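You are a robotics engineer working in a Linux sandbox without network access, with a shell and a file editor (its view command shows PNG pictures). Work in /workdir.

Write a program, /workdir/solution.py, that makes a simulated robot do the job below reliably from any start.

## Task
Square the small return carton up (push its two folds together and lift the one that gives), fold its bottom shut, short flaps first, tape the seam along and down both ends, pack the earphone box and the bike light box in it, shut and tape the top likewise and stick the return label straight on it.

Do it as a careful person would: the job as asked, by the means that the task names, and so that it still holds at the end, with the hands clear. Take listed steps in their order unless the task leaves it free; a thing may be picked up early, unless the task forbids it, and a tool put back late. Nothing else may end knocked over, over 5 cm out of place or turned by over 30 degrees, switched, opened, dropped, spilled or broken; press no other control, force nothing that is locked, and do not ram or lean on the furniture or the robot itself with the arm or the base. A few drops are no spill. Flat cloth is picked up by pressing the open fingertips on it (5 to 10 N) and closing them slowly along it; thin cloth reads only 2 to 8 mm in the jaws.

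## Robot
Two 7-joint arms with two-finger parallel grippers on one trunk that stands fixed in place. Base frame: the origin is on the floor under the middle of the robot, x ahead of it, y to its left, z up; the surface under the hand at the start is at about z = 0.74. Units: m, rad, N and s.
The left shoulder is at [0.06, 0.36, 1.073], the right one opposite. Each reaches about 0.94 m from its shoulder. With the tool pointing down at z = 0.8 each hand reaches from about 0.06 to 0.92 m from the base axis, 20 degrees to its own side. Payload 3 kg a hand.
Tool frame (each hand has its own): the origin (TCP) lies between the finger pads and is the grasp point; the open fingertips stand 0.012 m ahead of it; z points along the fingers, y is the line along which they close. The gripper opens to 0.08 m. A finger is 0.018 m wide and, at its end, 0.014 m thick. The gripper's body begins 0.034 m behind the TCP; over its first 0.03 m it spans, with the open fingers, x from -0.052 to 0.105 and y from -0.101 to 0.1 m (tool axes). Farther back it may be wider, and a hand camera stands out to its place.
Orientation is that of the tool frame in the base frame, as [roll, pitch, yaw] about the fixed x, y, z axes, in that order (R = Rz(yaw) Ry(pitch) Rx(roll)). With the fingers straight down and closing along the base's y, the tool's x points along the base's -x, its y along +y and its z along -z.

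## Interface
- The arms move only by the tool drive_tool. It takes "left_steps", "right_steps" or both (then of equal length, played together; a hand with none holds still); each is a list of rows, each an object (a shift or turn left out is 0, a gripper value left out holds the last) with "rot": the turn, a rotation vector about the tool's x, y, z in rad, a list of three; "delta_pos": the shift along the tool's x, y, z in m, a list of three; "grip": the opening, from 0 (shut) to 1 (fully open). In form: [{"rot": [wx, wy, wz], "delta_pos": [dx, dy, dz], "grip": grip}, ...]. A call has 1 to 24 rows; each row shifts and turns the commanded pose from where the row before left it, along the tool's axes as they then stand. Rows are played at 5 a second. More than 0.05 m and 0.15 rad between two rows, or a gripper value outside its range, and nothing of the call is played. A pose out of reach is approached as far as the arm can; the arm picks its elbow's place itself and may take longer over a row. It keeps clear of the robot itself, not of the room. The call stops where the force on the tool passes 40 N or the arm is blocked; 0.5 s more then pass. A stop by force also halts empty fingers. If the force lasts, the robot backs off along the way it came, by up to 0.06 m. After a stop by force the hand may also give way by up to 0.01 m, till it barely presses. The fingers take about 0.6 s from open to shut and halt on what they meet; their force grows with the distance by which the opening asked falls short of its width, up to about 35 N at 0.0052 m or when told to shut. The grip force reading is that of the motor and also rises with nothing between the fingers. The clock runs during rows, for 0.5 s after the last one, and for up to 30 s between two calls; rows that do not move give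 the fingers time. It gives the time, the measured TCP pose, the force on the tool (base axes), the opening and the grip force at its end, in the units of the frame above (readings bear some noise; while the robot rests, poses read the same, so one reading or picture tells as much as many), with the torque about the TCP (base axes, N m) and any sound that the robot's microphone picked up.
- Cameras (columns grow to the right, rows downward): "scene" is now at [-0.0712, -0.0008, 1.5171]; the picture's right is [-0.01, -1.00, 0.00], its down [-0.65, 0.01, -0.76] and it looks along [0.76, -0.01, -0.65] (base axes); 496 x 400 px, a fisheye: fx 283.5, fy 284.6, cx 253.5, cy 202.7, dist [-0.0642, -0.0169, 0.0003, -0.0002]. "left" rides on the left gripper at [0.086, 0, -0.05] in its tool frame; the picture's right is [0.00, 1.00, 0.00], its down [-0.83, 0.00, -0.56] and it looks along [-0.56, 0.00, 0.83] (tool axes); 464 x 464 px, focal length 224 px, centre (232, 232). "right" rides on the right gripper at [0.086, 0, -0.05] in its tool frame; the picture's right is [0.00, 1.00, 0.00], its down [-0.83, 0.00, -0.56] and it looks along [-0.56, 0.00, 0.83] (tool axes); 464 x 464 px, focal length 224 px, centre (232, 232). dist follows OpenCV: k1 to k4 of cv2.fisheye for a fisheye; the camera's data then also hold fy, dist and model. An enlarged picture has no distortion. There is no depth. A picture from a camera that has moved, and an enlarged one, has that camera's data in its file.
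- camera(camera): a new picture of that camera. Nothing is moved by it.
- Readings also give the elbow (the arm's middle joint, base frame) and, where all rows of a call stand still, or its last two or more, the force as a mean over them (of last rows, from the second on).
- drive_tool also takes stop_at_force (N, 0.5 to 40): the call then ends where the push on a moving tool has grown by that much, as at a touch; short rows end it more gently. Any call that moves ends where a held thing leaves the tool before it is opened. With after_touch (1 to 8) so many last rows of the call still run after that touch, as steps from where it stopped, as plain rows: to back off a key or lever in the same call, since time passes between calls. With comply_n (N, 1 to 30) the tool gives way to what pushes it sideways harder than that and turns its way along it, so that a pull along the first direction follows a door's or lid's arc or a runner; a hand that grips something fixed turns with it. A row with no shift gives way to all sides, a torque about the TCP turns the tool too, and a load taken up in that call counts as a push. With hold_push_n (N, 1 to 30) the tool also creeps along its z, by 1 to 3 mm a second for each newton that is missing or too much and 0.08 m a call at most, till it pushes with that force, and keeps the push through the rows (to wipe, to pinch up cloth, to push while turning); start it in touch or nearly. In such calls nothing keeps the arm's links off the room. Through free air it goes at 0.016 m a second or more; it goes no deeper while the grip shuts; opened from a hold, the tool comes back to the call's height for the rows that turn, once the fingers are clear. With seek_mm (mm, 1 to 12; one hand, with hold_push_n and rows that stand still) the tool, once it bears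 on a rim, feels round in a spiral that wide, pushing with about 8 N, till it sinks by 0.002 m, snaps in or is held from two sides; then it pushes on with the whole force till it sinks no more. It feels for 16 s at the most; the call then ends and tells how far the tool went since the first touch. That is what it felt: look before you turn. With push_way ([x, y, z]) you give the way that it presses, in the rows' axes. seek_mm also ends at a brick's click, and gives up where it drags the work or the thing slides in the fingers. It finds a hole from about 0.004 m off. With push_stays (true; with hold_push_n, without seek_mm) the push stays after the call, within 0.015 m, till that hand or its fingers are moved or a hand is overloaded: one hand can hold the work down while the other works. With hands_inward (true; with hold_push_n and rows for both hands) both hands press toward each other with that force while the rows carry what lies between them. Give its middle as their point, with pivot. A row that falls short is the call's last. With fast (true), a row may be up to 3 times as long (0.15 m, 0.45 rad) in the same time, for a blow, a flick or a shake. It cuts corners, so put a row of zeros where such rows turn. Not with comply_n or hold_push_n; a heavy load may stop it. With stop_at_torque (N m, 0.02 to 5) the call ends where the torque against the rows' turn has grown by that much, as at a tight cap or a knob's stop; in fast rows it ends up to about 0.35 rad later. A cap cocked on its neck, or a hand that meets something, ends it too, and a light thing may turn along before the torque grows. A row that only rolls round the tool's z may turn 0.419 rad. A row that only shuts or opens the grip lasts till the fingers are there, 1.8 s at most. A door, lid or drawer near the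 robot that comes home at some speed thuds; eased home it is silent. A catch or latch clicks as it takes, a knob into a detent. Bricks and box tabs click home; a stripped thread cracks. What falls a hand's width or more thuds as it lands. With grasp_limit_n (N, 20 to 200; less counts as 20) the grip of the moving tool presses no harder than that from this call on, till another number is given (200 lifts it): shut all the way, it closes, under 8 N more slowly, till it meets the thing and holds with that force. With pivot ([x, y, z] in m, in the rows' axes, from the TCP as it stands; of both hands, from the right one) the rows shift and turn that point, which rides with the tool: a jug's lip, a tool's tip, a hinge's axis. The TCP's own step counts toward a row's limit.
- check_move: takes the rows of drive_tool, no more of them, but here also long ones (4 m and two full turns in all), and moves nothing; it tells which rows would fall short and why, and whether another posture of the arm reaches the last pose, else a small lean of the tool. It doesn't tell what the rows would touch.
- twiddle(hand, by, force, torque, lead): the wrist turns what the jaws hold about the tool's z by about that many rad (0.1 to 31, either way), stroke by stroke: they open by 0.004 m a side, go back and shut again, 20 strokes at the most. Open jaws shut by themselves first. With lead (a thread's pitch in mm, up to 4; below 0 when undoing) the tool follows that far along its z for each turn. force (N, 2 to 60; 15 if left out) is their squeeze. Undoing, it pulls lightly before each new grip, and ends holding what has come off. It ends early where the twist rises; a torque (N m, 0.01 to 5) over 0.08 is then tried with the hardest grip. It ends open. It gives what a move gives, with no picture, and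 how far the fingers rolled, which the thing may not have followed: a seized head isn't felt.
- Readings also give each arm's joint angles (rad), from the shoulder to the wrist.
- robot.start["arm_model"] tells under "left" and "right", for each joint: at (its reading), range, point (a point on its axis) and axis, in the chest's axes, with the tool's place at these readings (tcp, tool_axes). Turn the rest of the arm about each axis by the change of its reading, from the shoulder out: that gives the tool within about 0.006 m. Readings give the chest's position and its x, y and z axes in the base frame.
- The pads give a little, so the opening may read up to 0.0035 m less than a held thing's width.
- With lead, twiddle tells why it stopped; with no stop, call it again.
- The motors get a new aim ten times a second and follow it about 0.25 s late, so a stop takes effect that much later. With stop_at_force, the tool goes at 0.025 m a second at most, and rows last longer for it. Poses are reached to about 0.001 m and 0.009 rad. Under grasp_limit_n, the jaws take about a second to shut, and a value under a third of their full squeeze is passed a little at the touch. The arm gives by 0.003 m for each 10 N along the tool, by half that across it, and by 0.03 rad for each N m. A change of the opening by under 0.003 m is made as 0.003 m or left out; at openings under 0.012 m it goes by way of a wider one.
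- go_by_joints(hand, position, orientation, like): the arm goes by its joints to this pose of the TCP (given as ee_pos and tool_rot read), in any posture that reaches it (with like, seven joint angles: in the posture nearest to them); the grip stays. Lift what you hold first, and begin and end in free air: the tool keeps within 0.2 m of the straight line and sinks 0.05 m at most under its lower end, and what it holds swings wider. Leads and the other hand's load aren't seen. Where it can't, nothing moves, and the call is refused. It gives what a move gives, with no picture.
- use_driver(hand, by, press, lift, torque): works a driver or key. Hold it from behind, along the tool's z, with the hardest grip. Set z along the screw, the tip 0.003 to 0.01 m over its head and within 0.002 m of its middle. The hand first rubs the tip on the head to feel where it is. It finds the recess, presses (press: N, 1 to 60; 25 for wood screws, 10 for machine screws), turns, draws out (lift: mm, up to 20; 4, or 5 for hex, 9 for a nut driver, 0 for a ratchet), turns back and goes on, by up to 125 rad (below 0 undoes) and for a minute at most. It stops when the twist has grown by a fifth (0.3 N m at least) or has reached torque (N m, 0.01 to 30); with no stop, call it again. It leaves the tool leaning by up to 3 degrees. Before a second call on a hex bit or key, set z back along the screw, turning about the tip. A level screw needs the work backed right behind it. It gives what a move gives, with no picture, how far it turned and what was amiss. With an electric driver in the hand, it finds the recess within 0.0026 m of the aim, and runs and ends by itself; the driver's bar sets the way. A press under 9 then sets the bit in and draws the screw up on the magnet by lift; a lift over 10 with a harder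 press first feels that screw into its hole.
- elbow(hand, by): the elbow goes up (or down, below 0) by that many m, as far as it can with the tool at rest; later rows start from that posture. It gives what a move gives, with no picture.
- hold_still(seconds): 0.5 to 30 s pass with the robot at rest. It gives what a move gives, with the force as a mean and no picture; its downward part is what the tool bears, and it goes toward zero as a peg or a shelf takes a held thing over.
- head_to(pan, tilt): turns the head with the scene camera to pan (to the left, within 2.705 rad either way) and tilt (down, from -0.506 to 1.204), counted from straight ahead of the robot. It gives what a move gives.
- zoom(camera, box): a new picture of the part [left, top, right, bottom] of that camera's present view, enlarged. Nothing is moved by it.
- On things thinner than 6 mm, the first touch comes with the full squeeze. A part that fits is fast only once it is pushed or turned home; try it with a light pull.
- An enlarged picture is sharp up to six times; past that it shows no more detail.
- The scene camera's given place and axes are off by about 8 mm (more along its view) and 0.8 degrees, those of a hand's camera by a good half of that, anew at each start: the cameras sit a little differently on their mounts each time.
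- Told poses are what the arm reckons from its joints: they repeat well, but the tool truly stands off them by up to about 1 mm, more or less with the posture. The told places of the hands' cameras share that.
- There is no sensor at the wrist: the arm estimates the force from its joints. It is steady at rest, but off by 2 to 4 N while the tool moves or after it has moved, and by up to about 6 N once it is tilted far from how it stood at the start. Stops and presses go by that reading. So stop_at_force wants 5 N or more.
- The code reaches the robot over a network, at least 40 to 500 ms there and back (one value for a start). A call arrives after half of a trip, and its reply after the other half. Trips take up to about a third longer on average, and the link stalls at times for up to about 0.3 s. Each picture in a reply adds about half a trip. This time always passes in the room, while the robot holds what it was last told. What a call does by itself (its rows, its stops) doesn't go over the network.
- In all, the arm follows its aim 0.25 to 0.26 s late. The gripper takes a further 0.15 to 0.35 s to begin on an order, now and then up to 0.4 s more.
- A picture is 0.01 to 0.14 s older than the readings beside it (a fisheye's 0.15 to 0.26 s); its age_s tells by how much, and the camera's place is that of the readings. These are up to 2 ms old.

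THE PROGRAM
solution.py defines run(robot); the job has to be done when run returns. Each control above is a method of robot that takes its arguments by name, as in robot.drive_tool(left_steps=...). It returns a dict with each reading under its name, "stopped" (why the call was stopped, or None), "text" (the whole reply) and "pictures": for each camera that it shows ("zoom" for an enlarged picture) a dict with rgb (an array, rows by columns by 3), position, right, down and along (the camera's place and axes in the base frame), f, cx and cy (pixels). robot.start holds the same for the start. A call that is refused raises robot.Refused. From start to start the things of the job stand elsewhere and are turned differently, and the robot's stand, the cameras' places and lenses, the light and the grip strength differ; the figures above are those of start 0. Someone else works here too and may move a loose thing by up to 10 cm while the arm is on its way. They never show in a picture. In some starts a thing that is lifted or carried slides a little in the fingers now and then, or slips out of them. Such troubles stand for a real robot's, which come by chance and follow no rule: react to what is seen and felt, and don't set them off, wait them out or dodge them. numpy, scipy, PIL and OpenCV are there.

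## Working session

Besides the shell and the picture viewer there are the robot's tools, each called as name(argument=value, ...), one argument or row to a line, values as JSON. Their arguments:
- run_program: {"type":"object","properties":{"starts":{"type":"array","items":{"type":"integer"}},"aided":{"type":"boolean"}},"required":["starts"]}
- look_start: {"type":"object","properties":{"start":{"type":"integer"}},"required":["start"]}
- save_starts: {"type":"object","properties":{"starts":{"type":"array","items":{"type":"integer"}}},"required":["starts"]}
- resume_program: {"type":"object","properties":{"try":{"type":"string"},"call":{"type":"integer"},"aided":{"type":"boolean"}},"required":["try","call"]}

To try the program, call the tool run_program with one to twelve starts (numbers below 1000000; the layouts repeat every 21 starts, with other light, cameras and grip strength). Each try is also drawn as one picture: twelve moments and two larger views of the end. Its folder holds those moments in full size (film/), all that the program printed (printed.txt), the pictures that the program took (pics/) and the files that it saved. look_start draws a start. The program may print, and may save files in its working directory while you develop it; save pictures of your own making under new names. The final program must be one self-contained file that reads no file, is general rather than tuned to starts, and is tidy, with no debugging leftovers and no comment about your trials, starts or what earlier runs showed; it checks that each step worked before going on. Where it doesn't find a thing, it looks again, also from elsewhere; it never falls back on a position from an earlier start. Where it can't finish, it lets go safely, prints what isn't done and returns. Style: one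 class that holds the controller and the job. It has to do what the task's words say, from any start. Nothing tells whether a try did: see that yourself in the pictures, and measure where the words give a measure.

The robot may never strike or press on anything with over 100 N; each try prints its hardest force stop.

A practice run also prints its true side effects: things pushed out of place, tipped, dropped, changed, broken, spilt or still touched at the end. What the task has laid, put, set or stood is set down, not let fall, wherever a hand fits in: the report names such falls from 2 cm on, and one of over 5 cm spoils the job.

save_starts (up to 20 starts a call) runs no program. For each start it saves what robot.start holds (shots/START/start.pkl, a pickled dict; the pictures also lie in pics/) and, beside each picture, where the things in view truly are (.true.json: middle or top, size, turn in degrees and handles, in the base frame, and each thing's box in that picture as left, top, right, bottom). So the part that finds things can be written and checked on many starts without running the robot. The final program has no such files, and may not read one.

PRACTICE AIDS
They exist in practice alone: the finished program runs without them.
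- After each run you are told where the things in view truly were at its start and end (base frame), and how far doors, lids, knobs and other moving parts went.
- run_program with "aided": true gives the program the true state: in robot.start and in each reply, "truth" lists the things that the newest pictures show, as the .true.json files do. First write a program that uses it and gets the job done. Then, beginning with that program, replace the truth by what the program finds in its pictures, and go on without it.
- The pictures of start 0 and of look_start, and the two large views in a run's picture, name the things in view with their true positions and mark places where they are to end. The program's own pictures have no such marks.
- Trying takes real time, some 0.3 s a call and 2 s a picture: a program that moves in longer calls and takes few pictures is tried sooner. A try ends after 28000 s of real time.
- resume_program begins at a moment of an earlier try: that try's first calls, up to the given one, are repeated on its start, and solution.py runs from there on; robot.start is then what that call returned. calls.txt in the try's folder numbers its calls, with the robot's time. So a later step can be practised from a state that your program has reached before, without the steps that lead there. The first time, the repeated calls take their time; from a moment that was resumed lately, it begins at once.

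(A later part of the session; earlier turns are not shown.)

View /workdir/tmp/a.png

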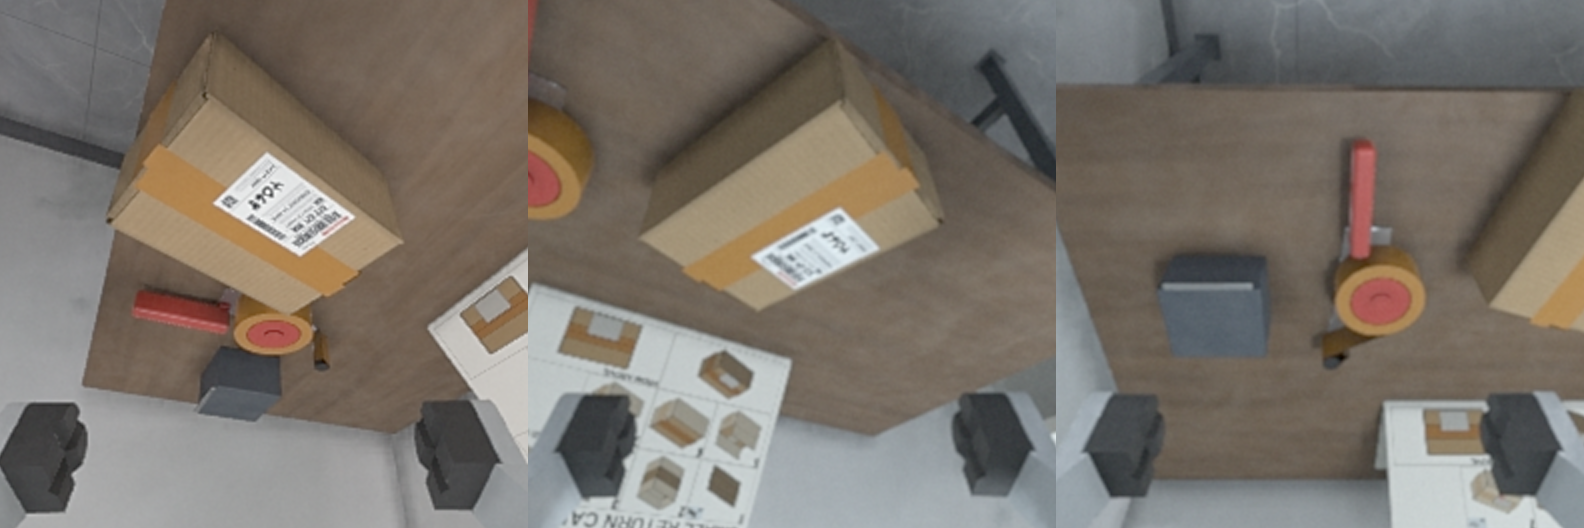

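run_program(
  starts=[33],
  aided=true,
)

```text
start 33: the program ran to its end; ended at 295 s after 258 calls; force stops 0; side effects: none; picture: runs/087_start33/film.png
truly, at the start (base frame, m): earphone box middle [0.696, 0.408, 0.757], turned 88.0 degrees; small return carton inside top [0.653, 0.155, 0.818], turned -90.0 degrees; bike light box middle [0.895, 0.309, 0.76], turned 0.0 degrees; return label middle [0.738, -0.375, 0.815], turned -90.0 degrees; small return carton back bottom flap middle [0.609, 0.005, 0.751], turned to 0.0 degrees (shut 90.0, open 0.0); small return carton back wall middle [0.695, 0.005, 0.751], turned to 178.0 degrees (shut 90.0, open 0.0); red tape gun middle [0.719, -0.212, 0.769], turned 0.0 degrees; small return carton left bottom flap middle [0.613, 0.19, 0.748], turned to 0.0 degrees (shut 90.0, open 0.0); small return carton back top flap middle [0.781, 0.005, 0.751], turned to 0.0 degrees (shut 90.0, open 0.0); small return carton front bottom flap middle [0.609, 0.155, 0.742], turned to 0.0 degrees (shut 90.0, open 0.0); small return carton left wall middle [0.695, 0.19, 0.748], turned to 2.0 degrees (shut 90.0, open 0.0); label feeder middle [0.771, -0.375, 0.777], turned -90.0 degrees; small return carton left top flap middle [0.777, 0.19, 0.748], turned to 0.0 degrees (shut 90.0, open 0.0); small return carton front top flap middle [0.781, 0.155, 0.742], turned to 0.0 degrees (shut 90.0, open 0.0)
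truly, at the end (base frame, m): earphone box middle [0.629, 0.469, 0.757], turned 180.0 degrees; small return carton inside top [0.653, 0.155, 0.818], turned -90.0 degrees; bike light box middle [0.85, 0.307, 0.76], turned -3.0 degrees; return label middle [0.738, -0.375, 0.815], turned -90.0 degrees; small return carton left bottom flap middle [0.613, 0.19, 0.748], turned to 0.0 degrees (shut 90.0, open 0.0)
truly, parts that move: small return carton back bottom flap turns from 90 (shut) to 0 (open) degrees: 0 at the start, 0 to 0 on the way, 0 at the end; small return carton back wall turns from 90 (shut) to 0 (open) degrees: 178 at the start, 178 to 178 on the way, 178 at the end; small return carton left bottom flap turns from 90 (shut) to 0 (open) degrees: 0 at the start, 0 to 0 on the way, 0 at the end; small return carton back top flap turns from 90 (shut) to 0 (open) degrees: 0 at the start, 0 to 0 on the way, 0 at the end; small return carton front bottom flap turns from 90 (shut) to 0 (open) degrees: 0 at the start, 0 to 0 on the way, 0 at the end; small return carton left wall turns from 90 (shut) to 0 (open) degrees: 2 at the start, 2 to 2 on the way, 2 at the end; small return carton left top flap turns from 90 (shut) to 0 (open) degrees: 0 at the start, 0 to 0 on the way, 0 at the end; small return carton front top flap turns from 90 (shut) to 0 (open) degrees: 0 at the start, 0 to 0 on the way, 0 at the end
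FAILED in clear RuntimeError('the bike light box cannot be set aside')
```

```bash
cd /workdir && grep -n "pull" runs/087_start33/log.txt | head -40; cat x_box.py; grep -n "def " job.py | head -200
```

```text
24:[65 #48] pull [([0.889, 0.308, 0.761], -3.0, 3)]: l e[-0.6 -0.4  2.4] F[ 1. -3.  3.] w0.0
25:[66 #50] pull [([0.885, 0.309, 0.765], -3.0, 13)]: l e[-0.3  0.   3.2] F[ 1. -2.  6.] w0.0
26:[67 #52] pull [([0.89, 0.308, 0.76], -3.0, 0)]: l e[-1.2 -0.   0.1] F[-1. -1.  1.] w0.0
27:[69 #54] pull [([0.89, 0.308, 0.76], -3.0, 0)]: l e[-0.9 -0.   0.6] F[ 2. -3.  1.] w0.0
28:[70 #56] pull [([0.89, 0.308, 0.76], -3.0, 0)]: l e[-0.8  0.   0.2] F[ 1. -3.  0.] w0.0
29:[71 #58] pull [([0.89, 0.308, 0.76], -3.0, 0)]: l e[-1.  -0.2  0.6] F[ 2. -2.  1.] w0.0
30:[72 #60] pull [([0.89, 0.308, 0.76], -3.0, 0)]: l e[-0.5 -0.3  0.7] F[-0.  0. -2.] w0.0
31:[73 #62] pull [([0.89, 0.308, 0.76], -3.0, 0)]: l e[-1.  -0.6  0.5] F[ 0. -2.  1.] w0.0
32:[75 #64] pull [([0.89, 0.308, 0.76], -3.0, 0)]: l e[-0.7 -0.3  0.6] F[ 0. -2.  1.] w0.0
33:[76 #66] pull [([0.89, 0.308, 0.76], -3.0, 0)]: l e[-0.4 -0.1  0.7] F[ 3. -2.  0.] w0.0
39:[100 #79] pull [([0.887, 0.308, 0.763], -3.0, 10)]: l e[ 0.3 -0.2  3.1] F[ 1. -1.  5.] w0.0
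40:[101 #81] pull [([0.882, 0.309, 0.766], -3.0, 19)]: l e[0.4 0.3 3.5] F[ 3. -0.  6.] w0.0
41:[102 #83] pull [([0.89, 0.308, 0.76], -3.0, 0)]: l e[-0.5 -0.3 -0.4] F[ 2. -2.  1.] w0.0
42:[104 #85] pull [([0.89, 0.308, 0.76], -3.0, 0)]: l e[ 0.2 -0.2  0.4] F[ 1. -3.  0.] w0.0
43:[105 #87] pull [([0.89, 0.308, 0.76], -3.0, 0)]: l e[ 0.3 -0.7  0.8] F[-0. -1.  0.] w0.0
44:[106 #89] pull [([0.89, 0.308, 0.76], -3.0, 0)]: l e[-0.2 -0.9  0.1] F[ 0. -2.  1.] w0.0
45:[107 #91] pull [([0.89, 0.308, 0.76], -3.0, 0)]: l e[-0.8 -0.8  0.6] F[1. 0. 0.] w0.0
46:[108 #93] pull [([0.89, 0.308, 0.76], -3.0, 0)]: l e[-0.7 -0.8 -0. ] F[-1. -2. -0.] w0.0
47:[110 #95] pull [([0.89, 0.308, 0.76], -3.0, 0)]: l e[-0.1 -0.6  0.5] F[ 2. -0.  1.] w0.0
48:[111 #97] pull [([0.89, 0.308, 0.76], -3.0, 0)]: l e[-0.6 -0.4  0.6] F[ 2. -0. -1.] w0.0
54:[135 #110] pull [([0.886, 0.308, 0.763], -3.0, 9)]: l e[0.5 0.1 3. ] F[ 2. -1.  6.] w0.0
55:[136 #112] pull [([0.882, 0.308, 0.766], -3.0, 19)]: l e[ 0.4 -0.2  3.2] F[2. 1. 5.] w0.0
56:[137 #114] pull [([0.888, 0.308, 0.76], -3.0, 0)]: l e[-0.6 -0.4 -0.4] F[ 0. -2.  1.] w0.0
57:[138 #116] pull [([0.888, 0.308, 0.76], -3.0, 0)]: l e[-0.5 -0.5  0.5] F[ 0. -2. -0.] w0.0
58:[140 #118] pull [([0.888, 0.308, 0.76], -3.0, 0)]: l e[-0.3 -0.6 -0.3] F[ 1. -1.  0.] w0.0
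59:[141 #120] pull [([0.888, 0.308, 0.76], -3.0, 0)]: l e[-0.1 -1.2 -0. ] F[ 1. -2.  0.] w0.0
60:[142 #122] pull [([0.888, 0.308, 0.76], -3.0, 0)]: l e[-0.4 -0.5 -0.3] F[ 1. -1. -0.] w0.0
61:[143 #124] pull [([0.888, 0.308, 0.76], -3.0, 0)]: l e[-0.2 -1.2  0.1] F[ 1. -1.  2.] w0.0
62:[144 #126] pull [([0.888, 0.308, 0.76], -3.0, 0)]: l e[-0.2 -0.4  0.7] F[ 0. -2. -0.] w0.0
63:[146 #128] pull [([0.888, 0.308, 0.76], -3.0, 0)]: l e[ 0.2 -1.2 -0. ] F[ 4. -2.  2.] w0.0
69:[168 #141] pull [([0.885, 0.308, 0.763], -3.0, 9)]: l e[0.5 0.3 3.2] F[3. 0. 5.] w0.0
70:[169 #143] pull [([0.881, 0.308, 0.766], -3.0, 18)]: l e[0.4 0.5 3.5] F[3. 1. 3.] w0.0
71:[171 #145] pull [([0.882, 0.307, 0.763], -3.0, 9)]: l e[-0.2 -0.4  1.5] F[3. 0. 2.] w0.0
72:[172 #147] pull [([0.883, 0.307, 0.76], -3.0, 0)]: l e[-0.2 -0.3  0.5] F[-0. -1.  0.] w0.0
73:[173 #149] pull [([0.883, 0.307, 0.76], -3.0, 0)]: l e[-0.5  0.   0.5] F[ 2. -1.  1.] w0.0
74:[174 #151] pull [([0.883, 0.307, 0.76], -3.0, 0)]: l e[-0.4  0.   0.4] F[ 2. -3.  1.] w0.0
75:[175 #153] pull [([0.883, 0.307, 0.76], -3.0, 0)]: l e[-1.1 -0.4  0.3] F[ 1. -2. -1.] w0.0
76:[177 #155] pull [([0.883, 0.307, 0.76], -3.0, 0)]: l e[ 0.5 -0.3  0.3] F[ 1.  0. -0.] w0.0
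77:[178 #157] pull [([0.883, 0.307, 0.76], -3.0, 0)]: l e[-0.2 -0.6  0.6] F[ 1. -1.  2.] w0.0
78:[179 #159] pull [([0.883, 0.307, 0.76], -3.0, 0)]: l e[-0.1 -0.2  0.6] F[ 2. -2.  0.] w0.0


class Box(Dev):
    def go(self, hand, *ways, **kw):
        if len(ways) == 10 and hand == 'left':
            for w in ways:
                super().go(hand, w, **kw); self.picture('left')
                t = [(np.round(v['centre'], 3).tolist(), v['yaw'], v['tilt']) for k, v in self.fresh(1).items() if k in BOXES and v['centre'][0] > .8]
                self.report('pull %s' % t)
        else: super().go(hand, *ways, **kw)


def run(robot):
    Box(robot).run()
46:def vec(*values):
50:def up(height):
54:def sin(degrees):
58:def cos(degrees):
62:def turning(rotation_vector):
66:def rx(degrees):
70:def ry(degrees):
74:def rz(degrees):
78:def wrap(angle, period=360.0, middle=0.0):
82:def down(camera_side, tilt=0.0):
87:def bearing(hand, x, y):
92:def stretch(hand, x, y):
97:def pressing(hand, point, camera_side):
104:def frame(x, y, yaw, z=0.0):
112:def between(start, goal, share):
116:def close(one, other, distance, angle):
122:def block(xs, ys, zs):
126:def prism(plan, *levels):
130:def circle(x, y, radius):
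134:def span(half, middle=0.0):
138:def placed(solids, x, y, yaw, z=0.0):
143:def sleeve(shear, lower, upper):
156:def carton_shape(stance, flaps):
158:    def shape(x, y, yaw, shear=0.0):
169:def slab_shape(half_length, half_width, *levels):
173:def handle_solid():
177:def gun_shape(x, y, yaw):
182:def gun_parts(rest, x=0.0, y=0.0, yaw=0.0):
192:def model(kind):
204:def project(picture, points):
209:def sample(image, pixels):
214:def colours(picture, points):
218:def cover(picture, solids):
226:def grid(z, step):
231:def tint(rgb, kind):
238:def likeness(picture, kind):
246:def share_like(picture, kind, points, least=0.5):
251:def outline(picture, solids, piece):
271:def edges(picture, like, pixels, normals, chords, step):
286:def fit(views, guess, spread, reaches, piece):
314:def spots(pictures, kind, shape, z, period, leftmost=1.0):
334:def match_fallen_gun(picture):
343:    def middle(mask):
347:    def expected(rest, place):
352:    def overlap(rest, place):
356:    def match(rest, guess):
369:    def __init__(self, robot):
390:    def position(self, hand):
393:    def axes(self, hand):
396:    def force(self, hand):
399:    def opening(self, hand):
402:    def lag(self, hand):
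406:    def note(self, reply):
411:    def plan(self, paths, step, turn):
435:    def move(self, left=None, right=None, step=0.04, turn=0.14, rest=0, slack=0.01, **options):
462:    def go(self, hand, *ways, **options):
465:    def both(self, *ways, **options):
469:    def shift(self, hand, by, **options):
472:    def jump(self, hand, pose, like):
485:    def raise_elbow(self):
489:    def grip(self, hand, opening, limit=None):
493:    def wait(self, seconds):
497:    def parked(hand):
500:    def is_parked(self, hand):
503:    def park(self, *hands):
520:    def withdraw(self, hand):
530:    def let_go(self):
542:    def attempt(self, action, *args):
555:    def rim(self):
558:    def picture(self, hand):
568:    def calibrate_by_pads(self, hand):
573:        def shape(*shift):
576:        def like(rgb):
585:    def calibrate_by_carton(self, pictures):
587:        def view(picture, first):
588:            def shape(x, y, yaw, *turns):
600:    def see(self, kind, hand):
625:    def search(self, kind):
637:    def approach(self, kind, hover):
652:    def view_carton(self, azimuth):
664:    def match_carton(self, pictures, states):
668:        def match(state, guess, favour):
673:        def places(state, shear):
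682:    def find_carton(self, *states):
698:    def survey(self):
718:    def squaring_place(self):
721:    def work_place(self):
726:    def box_row(self):
729:    def at(self, x, y, z, axes, opening=None):
736:    def box_grip(name, box, tilt):
745:    def draw_box_nearer(self, name):
747:        def on_top(box, height):
750:        def hover(box):
764:    def take_box(self, name, tilt=None):
766:        def hover(box):
784:    def put_box_aside(self, name, height, tilt):
798:    def move_box(self, name):
802:    def set_aside(self, name, nearest):
813:    def clear_work_area(self):
819:    def slide_flat(self):
823:        def hands(place, height):
834:    def push_folds_together(self):
840:        def base(angle):
843:        def right(angle, gap=0.0, height=0.0):
847:        def left(angle, gap=0.0, height=0.0):
852:        def hands(angle, gap=None, height=0.0):
878:    def square_up(self):
888:    def lift_tube(self):
894:        def held(place, pitch=0.0, lift=0.0, back=0.0):
917:    def stand_bottom_up(self):
927:    def tow(self):
931:        def on_flap(place, lift=0.0, opening=None):
945:    def push_round(self, angle):
952:        def hands(turn, gap, lift=0.0):
965:    def slide_carton(self, goal):
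970:        def hands(place, gap, lift=0.0):
983:    def hold_flaps_down(self, x):
988:    def drag_carton(self, distance):
997:    def bring_to_work_place(self, distance=0.02, angle=4):
1016:    def turn_round(self):
1027:    def fold_short_flaps(self):
1029:        def hands(out, tip, opening, twist=0.0):
1051:    def fold_long_flaps(self):
1053:        def pinch(angle, x, lift=0.0):
1056:        def hold(tip):
1059:        def sweep(angle, gap=0.0, lift=0.0):
1092:    def bend_flaps(self, action, goal, *partly):
1102:    def fold_shut(self):
1110:    def gun_crowding(self):
1118:    def on_handle(gun, height=0.0, opening=None):
1122:    def find_gun(self):
1124:        def hover(gun):
1132:    def grip_gun(self):
1152:    def let_gun_go(self):
1157:    def straighten_gun(self):
1162:    def measure_gun_slide(self):
1166:        def shape(slide, pivot, along):
1175:    def with_gun(self, p, axes, opening=None):
1182:    def gun_axes(turn):
1188:    def gun_raising(self, gun):
1199:    def take_gun(self):
1208:    def lay_gun_down(self):
1221:    def reach_over(self, pose, side):
1226:    def draw_gun_by_head(self):
1238:    def topple_gun(self):
1252:    def drag_gun(self, goal):
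1263:        def on_roll(place, height):
1277:    def turn_gun_over(self):
1281:        def on_end(height):
1284:        def over_head(angle, lift=0.0):
1300:    def tidy_gun(self):
1334:    def roller(self, x, z, slant, y=0.0):
1339:    def steadying(self, x, y, z, lean):
1344:    def steady_carton(self):
1348:    def load(self):
1352:    def roll(self, stops, inward, push, depth, tries):
1358:        def pose(stop, deep):
1361:        def missing():
1389:    def tape_far_end(self, first):
1401:    def tape_along(self, stops, depth):
1407:    def tape_near_end(self, depth):
1421:    def carrying(self, x, y, z):
1425:    def leave_carton(self):
1430:    def break_off(self):
1438:    def lay_strip(self):
1469:    def seam_shows_tape(self):
1474:    def view_end(self, way):
1479:    def end_shows_tape(self, end):
1481:        def wall(y):
1490:    def tape_seam(self):
1513:    def flip(self):
1518:        def clamp(place, turn, middle, gap):
1546:    def turn_upright(self):
1557:    def spread_long_flaps(self):
1559:        def hands(angle, gap=0.0, lift=0.0):
1574:    def in_carton(self, height):
1578:    def put_box_in(self, name):
1591:    def is_inside(self, name):
1598:    def pack(self):
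1617:    def scooping(label, x, z, opening):
1622:    def holding_tab(self, label, angle, opening, lift=0.0):
1628:    def take_label(self):
1632:        def hover(label):
1640:        def raising(angle, opening, back=0.0):
1653:    def label_place(self):
1656:    def stick_label(self):
1658:        def pin(y, z):
1679:    def press_label(self, label):
1687:    def see_label_on_carton(self):
1696:    def label_carton(self):
1716:    def report(self, what):
1719:    def steps(self):
1726:    def run(self):
1739:def run(robot):
```

```bash
cd /workdir && sed -n 1,125p job.py; sed -n 365,820p job.py
```

```text
"""Squares, folds, tapes, packs and labels the small return carton with two arms."""
from types import SimpleNamespace

import cv2
import numpy as np
from scipy.spatial.transform import Rotation

Trouble = RuntimeError

# The robot. Lengths are in metres, angles in degrees, joint angles in radians.
HANDS = ('left', 'right')
SIDE = {'left': 1, 'right': -1}
HOME = {'left': [-0.13, -0.36, 0.0, 2.25, 0.0, 1.27, -0.13], 'right': [0.33, -0.37, -0.17, 2.25, -0.06, 1.27, 0.18]}
LOOKOUTS = ((0.5, 0.3, 1.16, 180), (0.6, 0.3, 1.12, 140), (0.55, 0.16, 1.2, 180), (0.62, 0.22, 1.1, 215))
SHOULDER = np.array([0.06, 0.36])
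TIP = 0.012
CAMERA = np.array([0.086, 0.0, -0.05])

# The carton: its measures, the height of its upper hinges in each stance and the angles at which its flaps rest.
TABLE = 0.74
HALF_L, HALF_W, WALL, FLAP, CARD = 0.11, 0.075, 0.096, 0.076, 0.0035
RIMS = {'flat': TABLE + 0.045, 'lying': TABLE + 0.12, 'bottom up': TABLE + FLAP + WALL, 'upright': TABLE + CARD + WALL}
OPEN, SPREAD, FOLDED, SHUT = (0, 0, 0, 0), (-28, -28, 0, 0), (52, 52, 88, 88), (90, 90, 90, 90)
SHORT_FOLD = 69
ENDS = {'far end': 1, 'near end': -1}

# The boxes (width, length, height), the tape gun and the label.
BOXES = {'earphone box': (0.054, 0.088, 0.034), 'bike light box': (0.046, 0.115, 0.040)}
PACKING_TILT = 16
GUN_GRIP = np.array([-0.051, -0.017, TABLE + 0.029])
GUN_UPRIGHT = np.array([[0.0, 1, 0], [0, 0, 1], [1, 0, 0]])
GUN_RESTS = {'flat': (0, 0), 'on its back': (0, 184), 'on its rim': (-90, -21), 'on its edge': (90, -7)}
UPTURNED_GRIP = np.array([0.128, -0.017, TABLE + 0.019])
RAISED_HEAD = np.array([0.115, 0.028, TABLE + 0.135])
ROLLER = np.array([-0.191, -0.0345, 0.0])
ROLLER_R, HANDLE_WIDTH, GUN_LEAN, TAIL = 0.011, 0.022, 88, 0.056
LABEL_HALF, LABEL_TAB, LABEL_PITCH, FEEDER = (0.05, 0.033), 0.03, 60, 0.815

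# How far each thing's tint stands out from the table's.
CONTRAST = {'carton': 0.118, 'tape': 0.45, 'earphone box': 1.0, 'bike light box': 0.8, 'tape gun': 1.1, 'whole gun': 1.2,
            'label': 0.9}


# -------------------------------------------------------------------- geometry

def vec(*values):
    return np.array(values, float)


def up(height):
    return vec(0, 0, height)


def sin(degrees):
    return np.sin(np.radians(degrees))


def cos(degrees):
    return np.cos(np.radians(degrees))


def turning(rotation_vector):
    return Rotation.from_rotvec(rotation_vector, degrees=True).as_matrix()


def rx(degrees):
    return turning([degrees, 0, 0])


def ry(degrees):
    return turning([0, degrees, 0])


def rz(degrees):
    return turning([0, 0, degrees])


def wrap(angle, period=360.0, middle=0.0):
    return (angle - middle + period / 2) % period - period / 2 + middle


def down(camera_side, tilt=0.0):
    """Fingers down, the hand camera toward an azimuth and raised by a tilt."""
    return rz(camera_side) @ np.diag([1.0, -1.0, -1.0]) @ ry(tilt)


def bearing(hand, x, y):
    """The direction from a hand's shoulder to a spot."""
    return np.degrees(np.arctan2(y - SHOULDER[1] * SIDE[hand], x - SHOULDER[0]))


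def stretch(hand, x, y):
    """The distance from a hand's shoulder to a spot, seen from above."""
    return np.hypot(y - SHOULDER[1] * SIDE[hand], x - SHOULDER[0])


def pressing(hand, point, camera_side):
    """The pose of a shut hand whose fingertips bear on a point; it leans as far as the reach needs."""
    lean = np.clip((stretch(hand, *point[:2]) - 0.76) / 0.003, 0, 40)
    axes = turning(rz(bearing(hand, *point[:2])) @ vec(0, -lean, 0)) @ down(camera_side)
    return point - TIP * axes[:, 2] + up(abs(axes[2, :2]) @ vec(0.009, 0.011)), axes, 0.0


def frame(x, y, yaw, z=0.0):
    """A place on the table, which carries points and hand poses (position, axes, opening) to and from the base frame."""
    origin, axes = vec(x, y, z), rz(yaw)
    return SimpleNamespace(x=x, y=y, yaw=yaw, origin=origin, axes=axes,
                           point=lambda p: origin + p @ axes.T, local=lambda p: (p - origin) @ axes,
                           pose=lambda p, turn, opening=None: (origin + axes @ p, axes @ turn, opening))


def between(start, goal, share):
    return frame(*(vec(start.x, start.y, start.yaw) * (1 - share) + vec(goal.x, goal.y, goal.yaw) * share))


def close(one, other, distance, angle):
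    return np.hypot(one.x - other.x, one.y - other.y) < distance and abs(one.yaw - other.yaw) < angle


# -------------------------------------------------------------------- shapes, as lists of convex solids

def block(xs, ys, zs):
    return np.array([(x, y, z) for x in xs for y in ys for z in zs], float)



class Job:
    """Drives the robot and does the job, step by step, looking after each step whether it worked."""

    def __init__(self, robot):
        self.robot = robot
        self.mishaps = (Trouble, robot.Refused)
        self.now = robot.start
        self.aim = {hand: (self.position(hand), self.axes(hand)) for hand in HANDS}
        self.heard = ''
        self.mounts = {hand: (np.zeros(3), np.zeros(3)) for hand in HANDS}
        self.pictures = []
        self.things, self.rests = {}, {}
        self.carton = frame(0.7, 0.0, 0.0)
        self.stance, self.flaps, self.shear = 'flat', OPEN, 0.0
        self.front_is_left = True
        self.gun_home = frame(0.0, 0.0, 0.0)
        self.gun_slide = np.zeros(2)
        self.idle_load = np.zeros(4)
        self.taped, self.taped_spots = set(), []
        self.packed = {}
        self.carried = None

    # ---------------------------------------------------------------- motion

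    def position(self, hand):
        return np.array(self.now[hand + '_ee_pos'], float)

    def axes(self, hand):
        return Rotation.from_euler('xyz', self.now[hand + '_tool_rot']).as_matrix()

    def force(self, hand):
        return np.array(self.now.get(hand + '_mean force') or self.now[hand + '_ft_force'], float)

    def opening(self, hand):
        return self.now[hand + '_grip_width']

    def lag(self, hand):
        """How far something holds a hand off its aim."""
        return self.position(hand) - self.aim[hand][0]

    def note(self, reply):
        self.now = reply
        self.heard += ' '.join(line for line in reply['text'].splitlines() if line.startswith('heard'))
        return reply

    def plan(self, paths, step, turn):
        """Cuts way points (position, axes, opening) into rows that sink slowly; also gives the aim after each row."""
        rows, aims = {hand: [] for hand in paths}, {hand: [] for hand in paths}
        last = {hand: self.aim[hand] for hand in paths}
        for k in range(max(len(path) for path in paths.values())):
            legs, count = {}, 1
            for hand, path in paths.items():
                p, axes, opening = (tuple(path[min(k, len(path) - 1)]) + (None, None))[:3]
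                shift = p - last[hand][0]
                spin = np.zeros(3) if axes is None else Rotation.from_matrix(last[hand][1].T @ axes).as_rotvec()
                legs[hand] = shift, spin, opening
                needed = max(np.linalg.norm(shift) / step, np.linalg.norm(spin) / turn, -shift[2] / 0.015)
                count = max(count, int(np.ceil(needed - 1e-6)))
            for hand, (shift, spin, opening) in legs.items():
                for _ in range(count):
                    p, axes = last[hand]
                    row = {'delta_pos': (axes.T @ shift / count).tolist(), 'rot': (spin / count).tolist()}
                    if opening is not None:
                        row['grip'] = float(np.clip(opening / 0.08, 0, 1))
                    last[hand] = p + shift / count, axes @ Rotation.from_rotvec(spin / count).as_matrix()
                    rows[hand].append(row)
                    aims[hand].append(last[hand])
        return rows, aims

    def move(self, left=None, right=None, step=0.04, turn=0.14, rest=0, slack=0.01, **options):
        """Moves one hand or both through way points. A stop is trouble, and so is ending over slack short."""
        paths = {hand: way if isinstance(way, list) else [way] for hand, way in zip(HANDS, (left, right)) if way is not None}
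        rows, aims = self.plan(paths, step, turn)
        for hand in paths:
            rows[hand] += [{'delta_pos': [0.0, 0.0, 0.0]}] * rest
            aims[hand] += aims[hand][-1:] * rest
        total = len(next(iter(rows.values())))
        size = int(np.ceil(total / np.ceil(total / 24)))
        for first in range(0, total, size):
            steps = {hand + '_steps': rows[hand][first:first + size] for hand in paths}
            resting = {hand: (self.position(hand), self.axes(hand)) for hand in HANDS if hand not in paths}
            reply = self.note(self.robot.drive_tool(**steps, **options))
            short = [hand for hand in paths if hand + ' hand out of reach' in reply['text']]
            for hand in paths:
                arrived = not reply['stopped'] and hand not in short
                self.aim[hand] = aims[hand][min(first + size, total) - 1] if arrived else (self.position(hand), self.axes(hand))
            if reply['stopped']:
                self.aim.update(resting)
                if 'left the tool' in reply['stopped']:
                    self.carried = None
                raise Trouble(reply['stopped'])
            if any(np.linalg.norm(self.position(hand) - aims[hand][-1][0]) > slack for hand in short):
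                raise Trouble('the %s hand cannot reach its aim' % short[0])
            if short:
                return

    def go(self, hand, *ways, **options):
        self.move(**{hand: list(ways)}, **options)

    def both(self, *ways, **options):
        """Moves both hands through way points, each given as a pose for either hand."""
        self.move(**{hand: [way[hand] for way in ways] for hand in HANDS}, **options)

    def shift(self, hand, by, **options):
        self.go(hand, (self.aim[hand][0] + by,), **options)

    def jump(self, hand, pose, like):
        """Goes to a pose by the joints, in the posture nearest to the given one."""
        turn = Rotation.from_matrix(pose[1] @ ry(1e-3)).as_euler('xyz')
        try:
            reply = self.robot.go_by_joints(hand=hand, position=pose[0].tolist(), orientation=turn.tolist(), like=list(like))
        except self.robot.Refused:
            self.go(hand, pose[:2], step=0.03, turn=0.08)
            return
        self.note(reply)
        self.aim[hand] = (self.position(hand), self.axes(hand)) if reply['stopped'] else pose[:2]
        if reply['stopped']:
            raise Trouble(reply['stopped'])

    def raise_elbow(self):
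        """Keeps the right elbow from swinging out toward the wall."""
        self.note(self.robot.elbow(hand='right', by=0.15))

    def grip(self, hand, opening, limit=None):
        options = {} if limit is None else {'grasp_limit_n': limit}
        self.note(self.robot.drive_tool(**{hand + '_steps': [{'grip': opening / 0.08}]}, **options))

    def wait(self, seconds):
        self.note(self.robot.hold_still(seconds=seconds))

    @staticmethod
    def parked(hand):
        return vec(0.5, 0.3 * SIDE[hand], 1.16), down(180)

    def is_parked(self, hand):
        return np.linalg.norm(self.aim[hand][0] - self.parked(hand)[0]) < 0.002

    def park(self, *hands):
        """Takes hands up and out of the way, and their arms into the usual posture. The right arm goes the last part
        by its joints, which keeps its elbow off the wall."""
        paths = {}
        for hand in hands:
            (x, y, z), (p, axes) = self.aim[hand][0], self.parked(hand)
            last = p + vec(0.08 * (hand == 'right'), 0, 0), axes
            twist = abs(vec(*self.now[hand + '_joint angles']) - HOME[hand])
            wound_up = twist[6] > 2.4 or hand == 'right' and twist[2] > 0.15
            if not self.is_parked(hand):
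                paths[hand] = [(vec(min(x, 0.74), y, max(z, self.rim + 0.11, 0.95)),)] + [last] * (not wound_up)
        if paths:
            self.move(**paths)
        for hand in hands:
            if not self.is_parked(hand) or abs(self.now[hand + '_joint angles'][2] - HOME[hand][2]) > 0.15:
                self.jump(hand, self.parked(hand), HOME[hand])

    def withdraw(self, hand):
        """Opens a hand a little, draws it back along its fingers and parks it."""
        if self.is_parked(hand):
            return
        p, axes = self.aim[hand]
        back = p - 0.06 * axes[:, 2]
        self.grip(hand, min(0.08, self.opening(hand) + 0.03))
        self.go(hand, (back,), (vec(back[0], back[1], max(back[2], 1.06)),), step=0.025, slack=1.0)
        self.jump(hand, self.parked(hand), HOME[hand])

    def let_go(self):
        """After a mishap: sets down what a hand still carries and frees both hands."""
        carried, self.carried = self.carried, None
        remedies = [lambda hand=hand: self.withdraw(hand) for hand in HANDS * 2]
        if carried and self.opening(carried.hand) > 0.015:
            remedies.insert(0, carried.set_down)
        for remedy in remedies:
            try:
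                remedy()
            except self.mishaps as mishap:
                print('While letting go:', mishap)

    def attempt(self, action, *args):
        """Does something and tells whether it went without a mishap."""
        try:
            action(*args)
        except self.mishaps as mishap:
            print('Mishap:', mishap)
            self.let_go()
            return False
        return True

    # ---------------------------------------------------------------- looking

    @property
    def rim(self):
        return RIMS[self.stance]

    def picture(self, hand):
        """A new picture of a hand's camera, placed as the camera truly sits on its mount."""
        shot = self.robot.camera(camera=hand)['pictures'][hand]
        tcp, tool = self.position(hand), self.axes(hand)
        shift, turn = self.mounts[hand]
        spin = tool @ turning(turn) @ tool.T
        return SimpleNamespace(rgb=np.asarray(shot['rgb'], np.float32), f=shot['f'], centre=vec(shot['cx'], shot['cy']) - 0.5,
                               position=tcp + spin @ (vec(*shot['position']) + tool @ shift - tcp),
                               axes=spin @ np.array([shot['right'], shot['down'], shot['along']]).T, tcp=tcp, tool=tool)

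    def calibrate_by_pads(self, hand):
        """Finds how far a camera sits off its told place from where it sees its own finger pads."""
        picture, inner = self.picture(hand), self.opening(hand) / 2
        pads = [block(span(0.009), (side * inner, side * (inner + 0.0085)), span(0.009)) for side in (1, -1)]

        def shape(*shift):
            return [picture.tcp + (pad - vec(*shift)) @ picture.tool.T for pad in pads]

        def like(rgb):
            return np.clip((2.6 - rgb.mean(-1) / dark) / 1.6, -0.3, 1.3)

        dark = np.percentile(picture.rgb.mean(2)[cover(picture, shape(0, 0, 0)) > 0], 30) + 1e-3
        shift, quality = fit([(picture, like, shape)], [0] * 3, [0.005] * 3, (0.012, 0.008, 0.005, 0.003, 0.002, 0.002), 0.003)
        if quality > 0.4:
            self.mounts[hand] = shift, np.zeros(3)
        self.report('pads %s %s %.2f' % (hand, np.round(shift * 1000, 1), quality))

    def calibrate_by_carton(self, pictures):
        """Finds how each camera is turned on its mount from pairs of pictures of the flat carton."""
        def view(picture, first):
            def shape(x, y, yaw, *turns):
                spin = picture.tool @ turning(turns[first:first + 3]) @ picture.tool.T
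                return [picture.tcp + (solid - picture.tcp) @ spin for solid in carton_shape('flat', OPEN)(x, y, yaw)]
            return picture, likeness(picture, 'carton'), shape

        views = [view(picture, 3 * (k % 2)) for k, picture in enumerate(pictures)]
        values, quality = fit(views, [self.carton.x, self.carton.y, self.carton.yaw] + [0] * 6, [0.02, 0.02, 5] + [0.3] * 6,
                              (0.02, 0.012, 0.008, 0.005, 0.004, 0.003), 0.02)
        if quality > 0.5:
            self.mounts = {hand: (self.mounts[hand][0], turn) for hand, turn in zip(HANDS, (values[3:6], values[6:]))}
        self.report('mounts %s %.2f' % (np.round(values[3:], 2), quality))

    def see(self, kind, hand):
        """Looks for a loose thing in a new picture and tells whether it is there."""
        shape, level, period, _ = model(kind)
        picture = self.picture(hand)
        guesses = spots([picture], kind, shape, level, period, self.gun_home.y - 0.05 if kind == 'label' else 1.0)
        best, known = max(guesses), self.things.get(kind)
        rivals = [best, max((score, guess) for score, guess in guesses if abs(wrap(guess[2] - best[1][2], period)) > 60)]
        if known:
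            rivals.append((best[0] - 0.15, (known.x, known.y, known.yaw)))
        views, reaches = [(picture, likeness(picture, kind), shape)], (0.018, 0.012, 0.008, 0.005, 0.004, 0.003)
        fits = [(score, guess, *fit(views, guess, (0.02, 0.02, 10), reaches, 0.008)) for score, guess in rivals]
        score, guess, values, quality = max(fits, key=lambda found: found[0] + found[3])
        found = score > 0.3 and (kind in BOXES or score + quality > 1.05)
        place, rest = values if quality > 0.4 else guess, 'flat'
        if kind == 'tape gun' and known and score + quality < 1.35:
            match = match_fallen_gun(picture)
            if match[0] > 0.85:
                found, (_, place, rest) = True, match
        if found:
            x, y, yaw = place
            self.things[kind] = frame(x, y, wrap(yaw, period, 90 * (kind in BOXES)), FEEDER if kind == 'label' else 0)
            self.rests[kind] = rest
        self.report('see %s %.2f %.2f %s' % (kind, score, quality, found and rest.split()[-1]))
        return found

    def search(self, kind):
        """Looks over the table for a loose thing, from one place after another."""
        for hand in sorted(HANDS, key=lambda hand: hand != model(kind)[3]):
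            self.park(hand)
            for x, y, z, side in LOOKOUTS:
                self.go(hand, (vec(x, y * SIDE[hand], z), down(side * SIDE[hand]), 0.08), rest=2, slack=1.0)
                if self.see(kind, hand):
                    self.park(hand)
                    return
            self.park(hand)
        raise Trouble('the %s is not to be seen' % kind)

    def approach(self, kind, hover):
        """Hovers over a loose thing until a close picture shows it where the hand expects it, and gives its place."""
        _, _, period, hand = model(kind)
        for _ in range(4):
            expected = self.things[kind]
            hover(expected)
            if not self.see(kind, hand):
                self.withdraw(hand)
                self.search(kind)
                continue
            found = self.things[kind]
            if close(frame(found.x, found.y, wrap(found.yaw, period, expected.yaw)), expected, 0.02, 15):
                return found
        raise Trouble('the %s does not stay in its place' % kind)

    def view_carton(self, azimuth):
        """Takes pictures of the carton from the left and the right, each from an azimuth counted from straight ahead."""
        distance, slant = (0.46, 34) if self.stance == 'flat' else (0.42, 42)
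        middle = 0 if self.stance in ('flat', 'lying') else self.work_place().yaw
        poses = {}
        for hand in HANDS:
            side = middle + SIDE[hand] * azimuth
            camera = self.carton.point(up(self.rim - 0.04)) + distance * rz(side) @ vec(sin(slant), 0, cos(slant))
            poses[hand] = camera - down(side, 26 - slant) @ CAMERA, down(side, 26 - slant), 0.08
        self.both(poses, rest=2, slack=1.0)
        self.pictures = [self.picture(hand) for hand in HANDS]

    def match_carton(self, pictures, states):
        """The quality, place, shear and state (stance, flaps) that fit pictures best; what is expected is favoured."""
        likes = [likeness(picture, 'carton') for picture in pictures]

        def match(state, guess, favour):
            views = [(picture, like, carton_shape(*state)) for picture, like in zip(pictures, likes)]
            (x, y, yaw, shear), quality = fit(views, guess, (0.02, 0.02, 8, 3), (0.04, 0.03, 0.02, 0.012, 0.008, 0.005, 0.004), 0.02)
            return quality + favour + 0.03 * (state == states[0]), frame(x, y, wrap(yaw, 180, self.carton.yaw)), shear, state

        def places(state, shear):
            return spots(pictures, 'carton', lambda *place: carton_shape(*state)(*place, shear), RIMS[state[0]] - 0.04, 180)[::3]

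        forms = [(state, shear) for state in states for shear in ((0, -45, -80) if state[0] == 'lying' else (0,))]
        matches = [match(state, (self.carton.x, self.carton.y, self.carton.yaw, shear), 0) for state, shear in forms]
        if max(found[0] for found in matches) < 0.65:
            matches += [match(state, (*place, shear), -0.06) for state, shear in forms for _, place in places(state, shear)]
        return max(matches, key=lambda found: found[0])

    def find_carton(self, *states):
        """Finds where the carton is and which of some states it is in; the first is the expected one."""
        self.attempt(self.park, *HANDS)
        for azimuth, least in ((130, 0.5), (105, 0.42), (140, 0.4), (120, 0.35)):
            if not self.attempt(self.view_carton, azimuth):
                continue
            quality, place, shear, state = self.match_carton(self.pictures, states or [(self.stance, self.flaps)])
            self.report('match %.2f %.1f %s' % (quality, shear, state))
            if quality > least:
                in_full_view = close(place, self.carton, 0.05, 360)
                self.carton, self.shear, (self.stance, self.flaps) = place, shear, state
                if in_full_view:
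                    self.report('found carton')
                    return
        raise Trouble('the carton is not to be seen')

    def survey(self):
        """Calibrates the hand cameras and finds all things."""
        self.both({hand: (*self.parked(hand), 0.08) for hand in HANDS}, rest=2)
        for hand in HANDS:
            self.calibrate_by_pads(hand)
        overview = [self.picture(hand) for hand in HANDS]
        self.carton = self.match_carton(overview, [('flat', OPEN)])[1]
        self.find_carton()
        overview += self.pictures
        self.view_carton(90)
        self.calibrate_by_carton(overview + self.pictures)
        self.search('tape gun')
        gun = self.things['tape gun']
        self.gun_home = gun
        for kind in ('label', *BOXES):
            self.search(kind)
        self.gun_home = frame(*gun.point(vec(0, self.gun_crowding(), 0))[:2], gun.yaw)

    # ---------------------------------------------------------------- places

    def squaring_place(self):
        return frame(0.655, max(0.035, self.gun_home.y + 0.32), 0)

    def work_place(self):
        """Where the carton is folded and taped: clear of the gun, its seam toward the right arm."""
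        y = np.clip(self.gun_home.y + 0.22, 0.0, 0.09)
        return frame(0.64 - 0.15 * y, y, -18 + 75 * y)

    def box_row(self):
        return max(0.445, self.squaring_place().y + 0.33)

    def at(self, x, y, z, axes, opening=None):
        """A pose given along the carton's seam, across it and above the hinges of its long flaps."""
        return self.carton.pose(vec(x, y, self.rim + z), axes, opening)

    # ---------------------------------------------------------------- boxes

    @staticmethod
    def box_grip(name, box, tilt):
        """The grip on a box from above and its lean along the box; with no tilt given it leans as the reach needs."""
        outward = bearing('left', box.x, box.y)
        side, across, depth = wrap(box.yaw, 180, outward + 72), 0.0, -0.001
        if tilt is None:
            lean = np.clip((stretch('left', box.x, box.y) - 0.765) / 0.0042, 0, 15)
            tilt, across, depth = lean * cos(side - outward), lean * sin(side - outward), 0.008
        return box.point(up(TABLE + BOXES[name][2] - depth)), down(side, tilt) @ rx(-across), tilt

    def draw_box_nearer(self, name):
        """Presses on a box that lies too far off for a grip and slides it within reach."""
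        def on_top(box, height):
            return pressing('left', box.point(up(TABLE + BOXES[name][2] + height)), bearing('left', box.x, box.y) + 10)

        def hover(box):
            p, axes, _ = on_top(box, 0.06)
            self.go('left', (p - 0.06 * axes[:, 2], axes), rest=2, slack=0.05)

        self.go('left', (vec(0.6, 0.36, 1.02), down(100), 0.08))
        start = self.approach(name, hover)
        goal = frame(0.82, max(start.y, 0.26), 0)
        self.go('left', on_top(start, 0.012), step=0.015, rest=2)
        self.go('left', on_top(start, -0.002), step=0.004, rest=2)
        self.report('box pressed')
        self.go('left', *[on_top(between(start, goal, share), -0.002) for share in np.linspace(0.1, 1, 10)], step=0.012, rest=1)
        self.report('box drawn')
        self.go('left', on_top(goal, 0.08), step=0.02)

    def take_box(self, name, tilt=None):
        """Grips a box gently and lifts it. Gives how far the hand is above the box's foot, and the box's height."""
        def hover(box):
            p, axes, _ = self.box_grip(name, box, tilt)
            self.go('left', (p - 0.1 * axes[:, 2] * vec(1, 1, 0) + up(0.1), axes), rest=2)

        self.go('left', (vec(0.6, 0.36, 1.02), down(100), 0.08))
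        p, axes, tilt = self.box_grip(name, self.approach(name, hover), tilt)
        self.go('left', (p - 0.045 * axes[:, 2], axes), (p, axes), step=0.02, rest=1, stop_at_force=15)
        self.grip('left', 0.0, limit=20)
        self.report('gripped ' + name)
        width, _, height = BOXES[name]
        if not height - 0.005 < self.opening('left') < width + 0.006:
            raise Trouble('the %s is not in the hand' % name)
        on_its_side = self.opening('left') < (width + height) / 2 - 0.002
        self.carried = SimpleNamespace(hand='left', set_down=lambda: self.put_box_aside(name, p[2], tilt))
        self.shift('left', up(0.02), step=0.01)
        self.shift('left', up(0.03) - 0.04 * axes[:, 2] * vec(1, 1, 0), step=0.02)
        return p[2] - TABLE, width if on_its_side else height

    def put_box_aside(self, name, height, tilt):
        """Sets the carried box down in the row to the left of the carton, away from the other box."""
        others = [self.things[other].origin for other in BOXES if other != name and other not in self.packed]
        places = [vec(x, self.box_row(), 0) for x in (0.63, 0.76, 0.695, 0.80)]
        place = max(places, key=lambda p: min([np.linalg.norm(p - other) for other in others] + [0.125]))
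        x, y, z = self.aim['left'][0]
        if y < 0.3 and self.stance == 'upright':
            self.shift('left', up(max(0.0, 0.98 - z)), step=0.02)
        self.go('left', (place + up(self.aim['left'][0][2]), down(90, tilt)), (place + up(height + 0.03),))
        self.go('left', (place + up(height + 0.003),), step=0.015, rest=1)
        self.carried = None
        self.grip('left', 0.08)
        self.shift('left', up(0.1))

    def move_box(self, name):
        self.take_box(name)
        self.carried.set_down()

    def set_aside(self, name, nearest):
        """Sees to it that a box lies within easy reach and no farther right than a line."""
        for tries_left in range(7, -1, -1):
            self.search(name)
            box = self.things[name]
            if box.y > nearest and box.x < 0.81:
                return
            if tries_left:
                self.attempt(self.draw_box_nearer if stretch('left', box.x, box.y) > 0.803 else self.move_box, name)
        raise Trouble('the %s cannot be set aside' % name)

    def clear_work_area(self):
        for name in sorted(BOXES, key=lambda name: self.things[name].x):
            self.set_aside(name, self.box_row() - 0.03)

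    # ---------------------------------------------------------------- squaring

    def slide_flat(self):
        """Presses on the flat carton with both hands and slides it square in front of the robot."""
```

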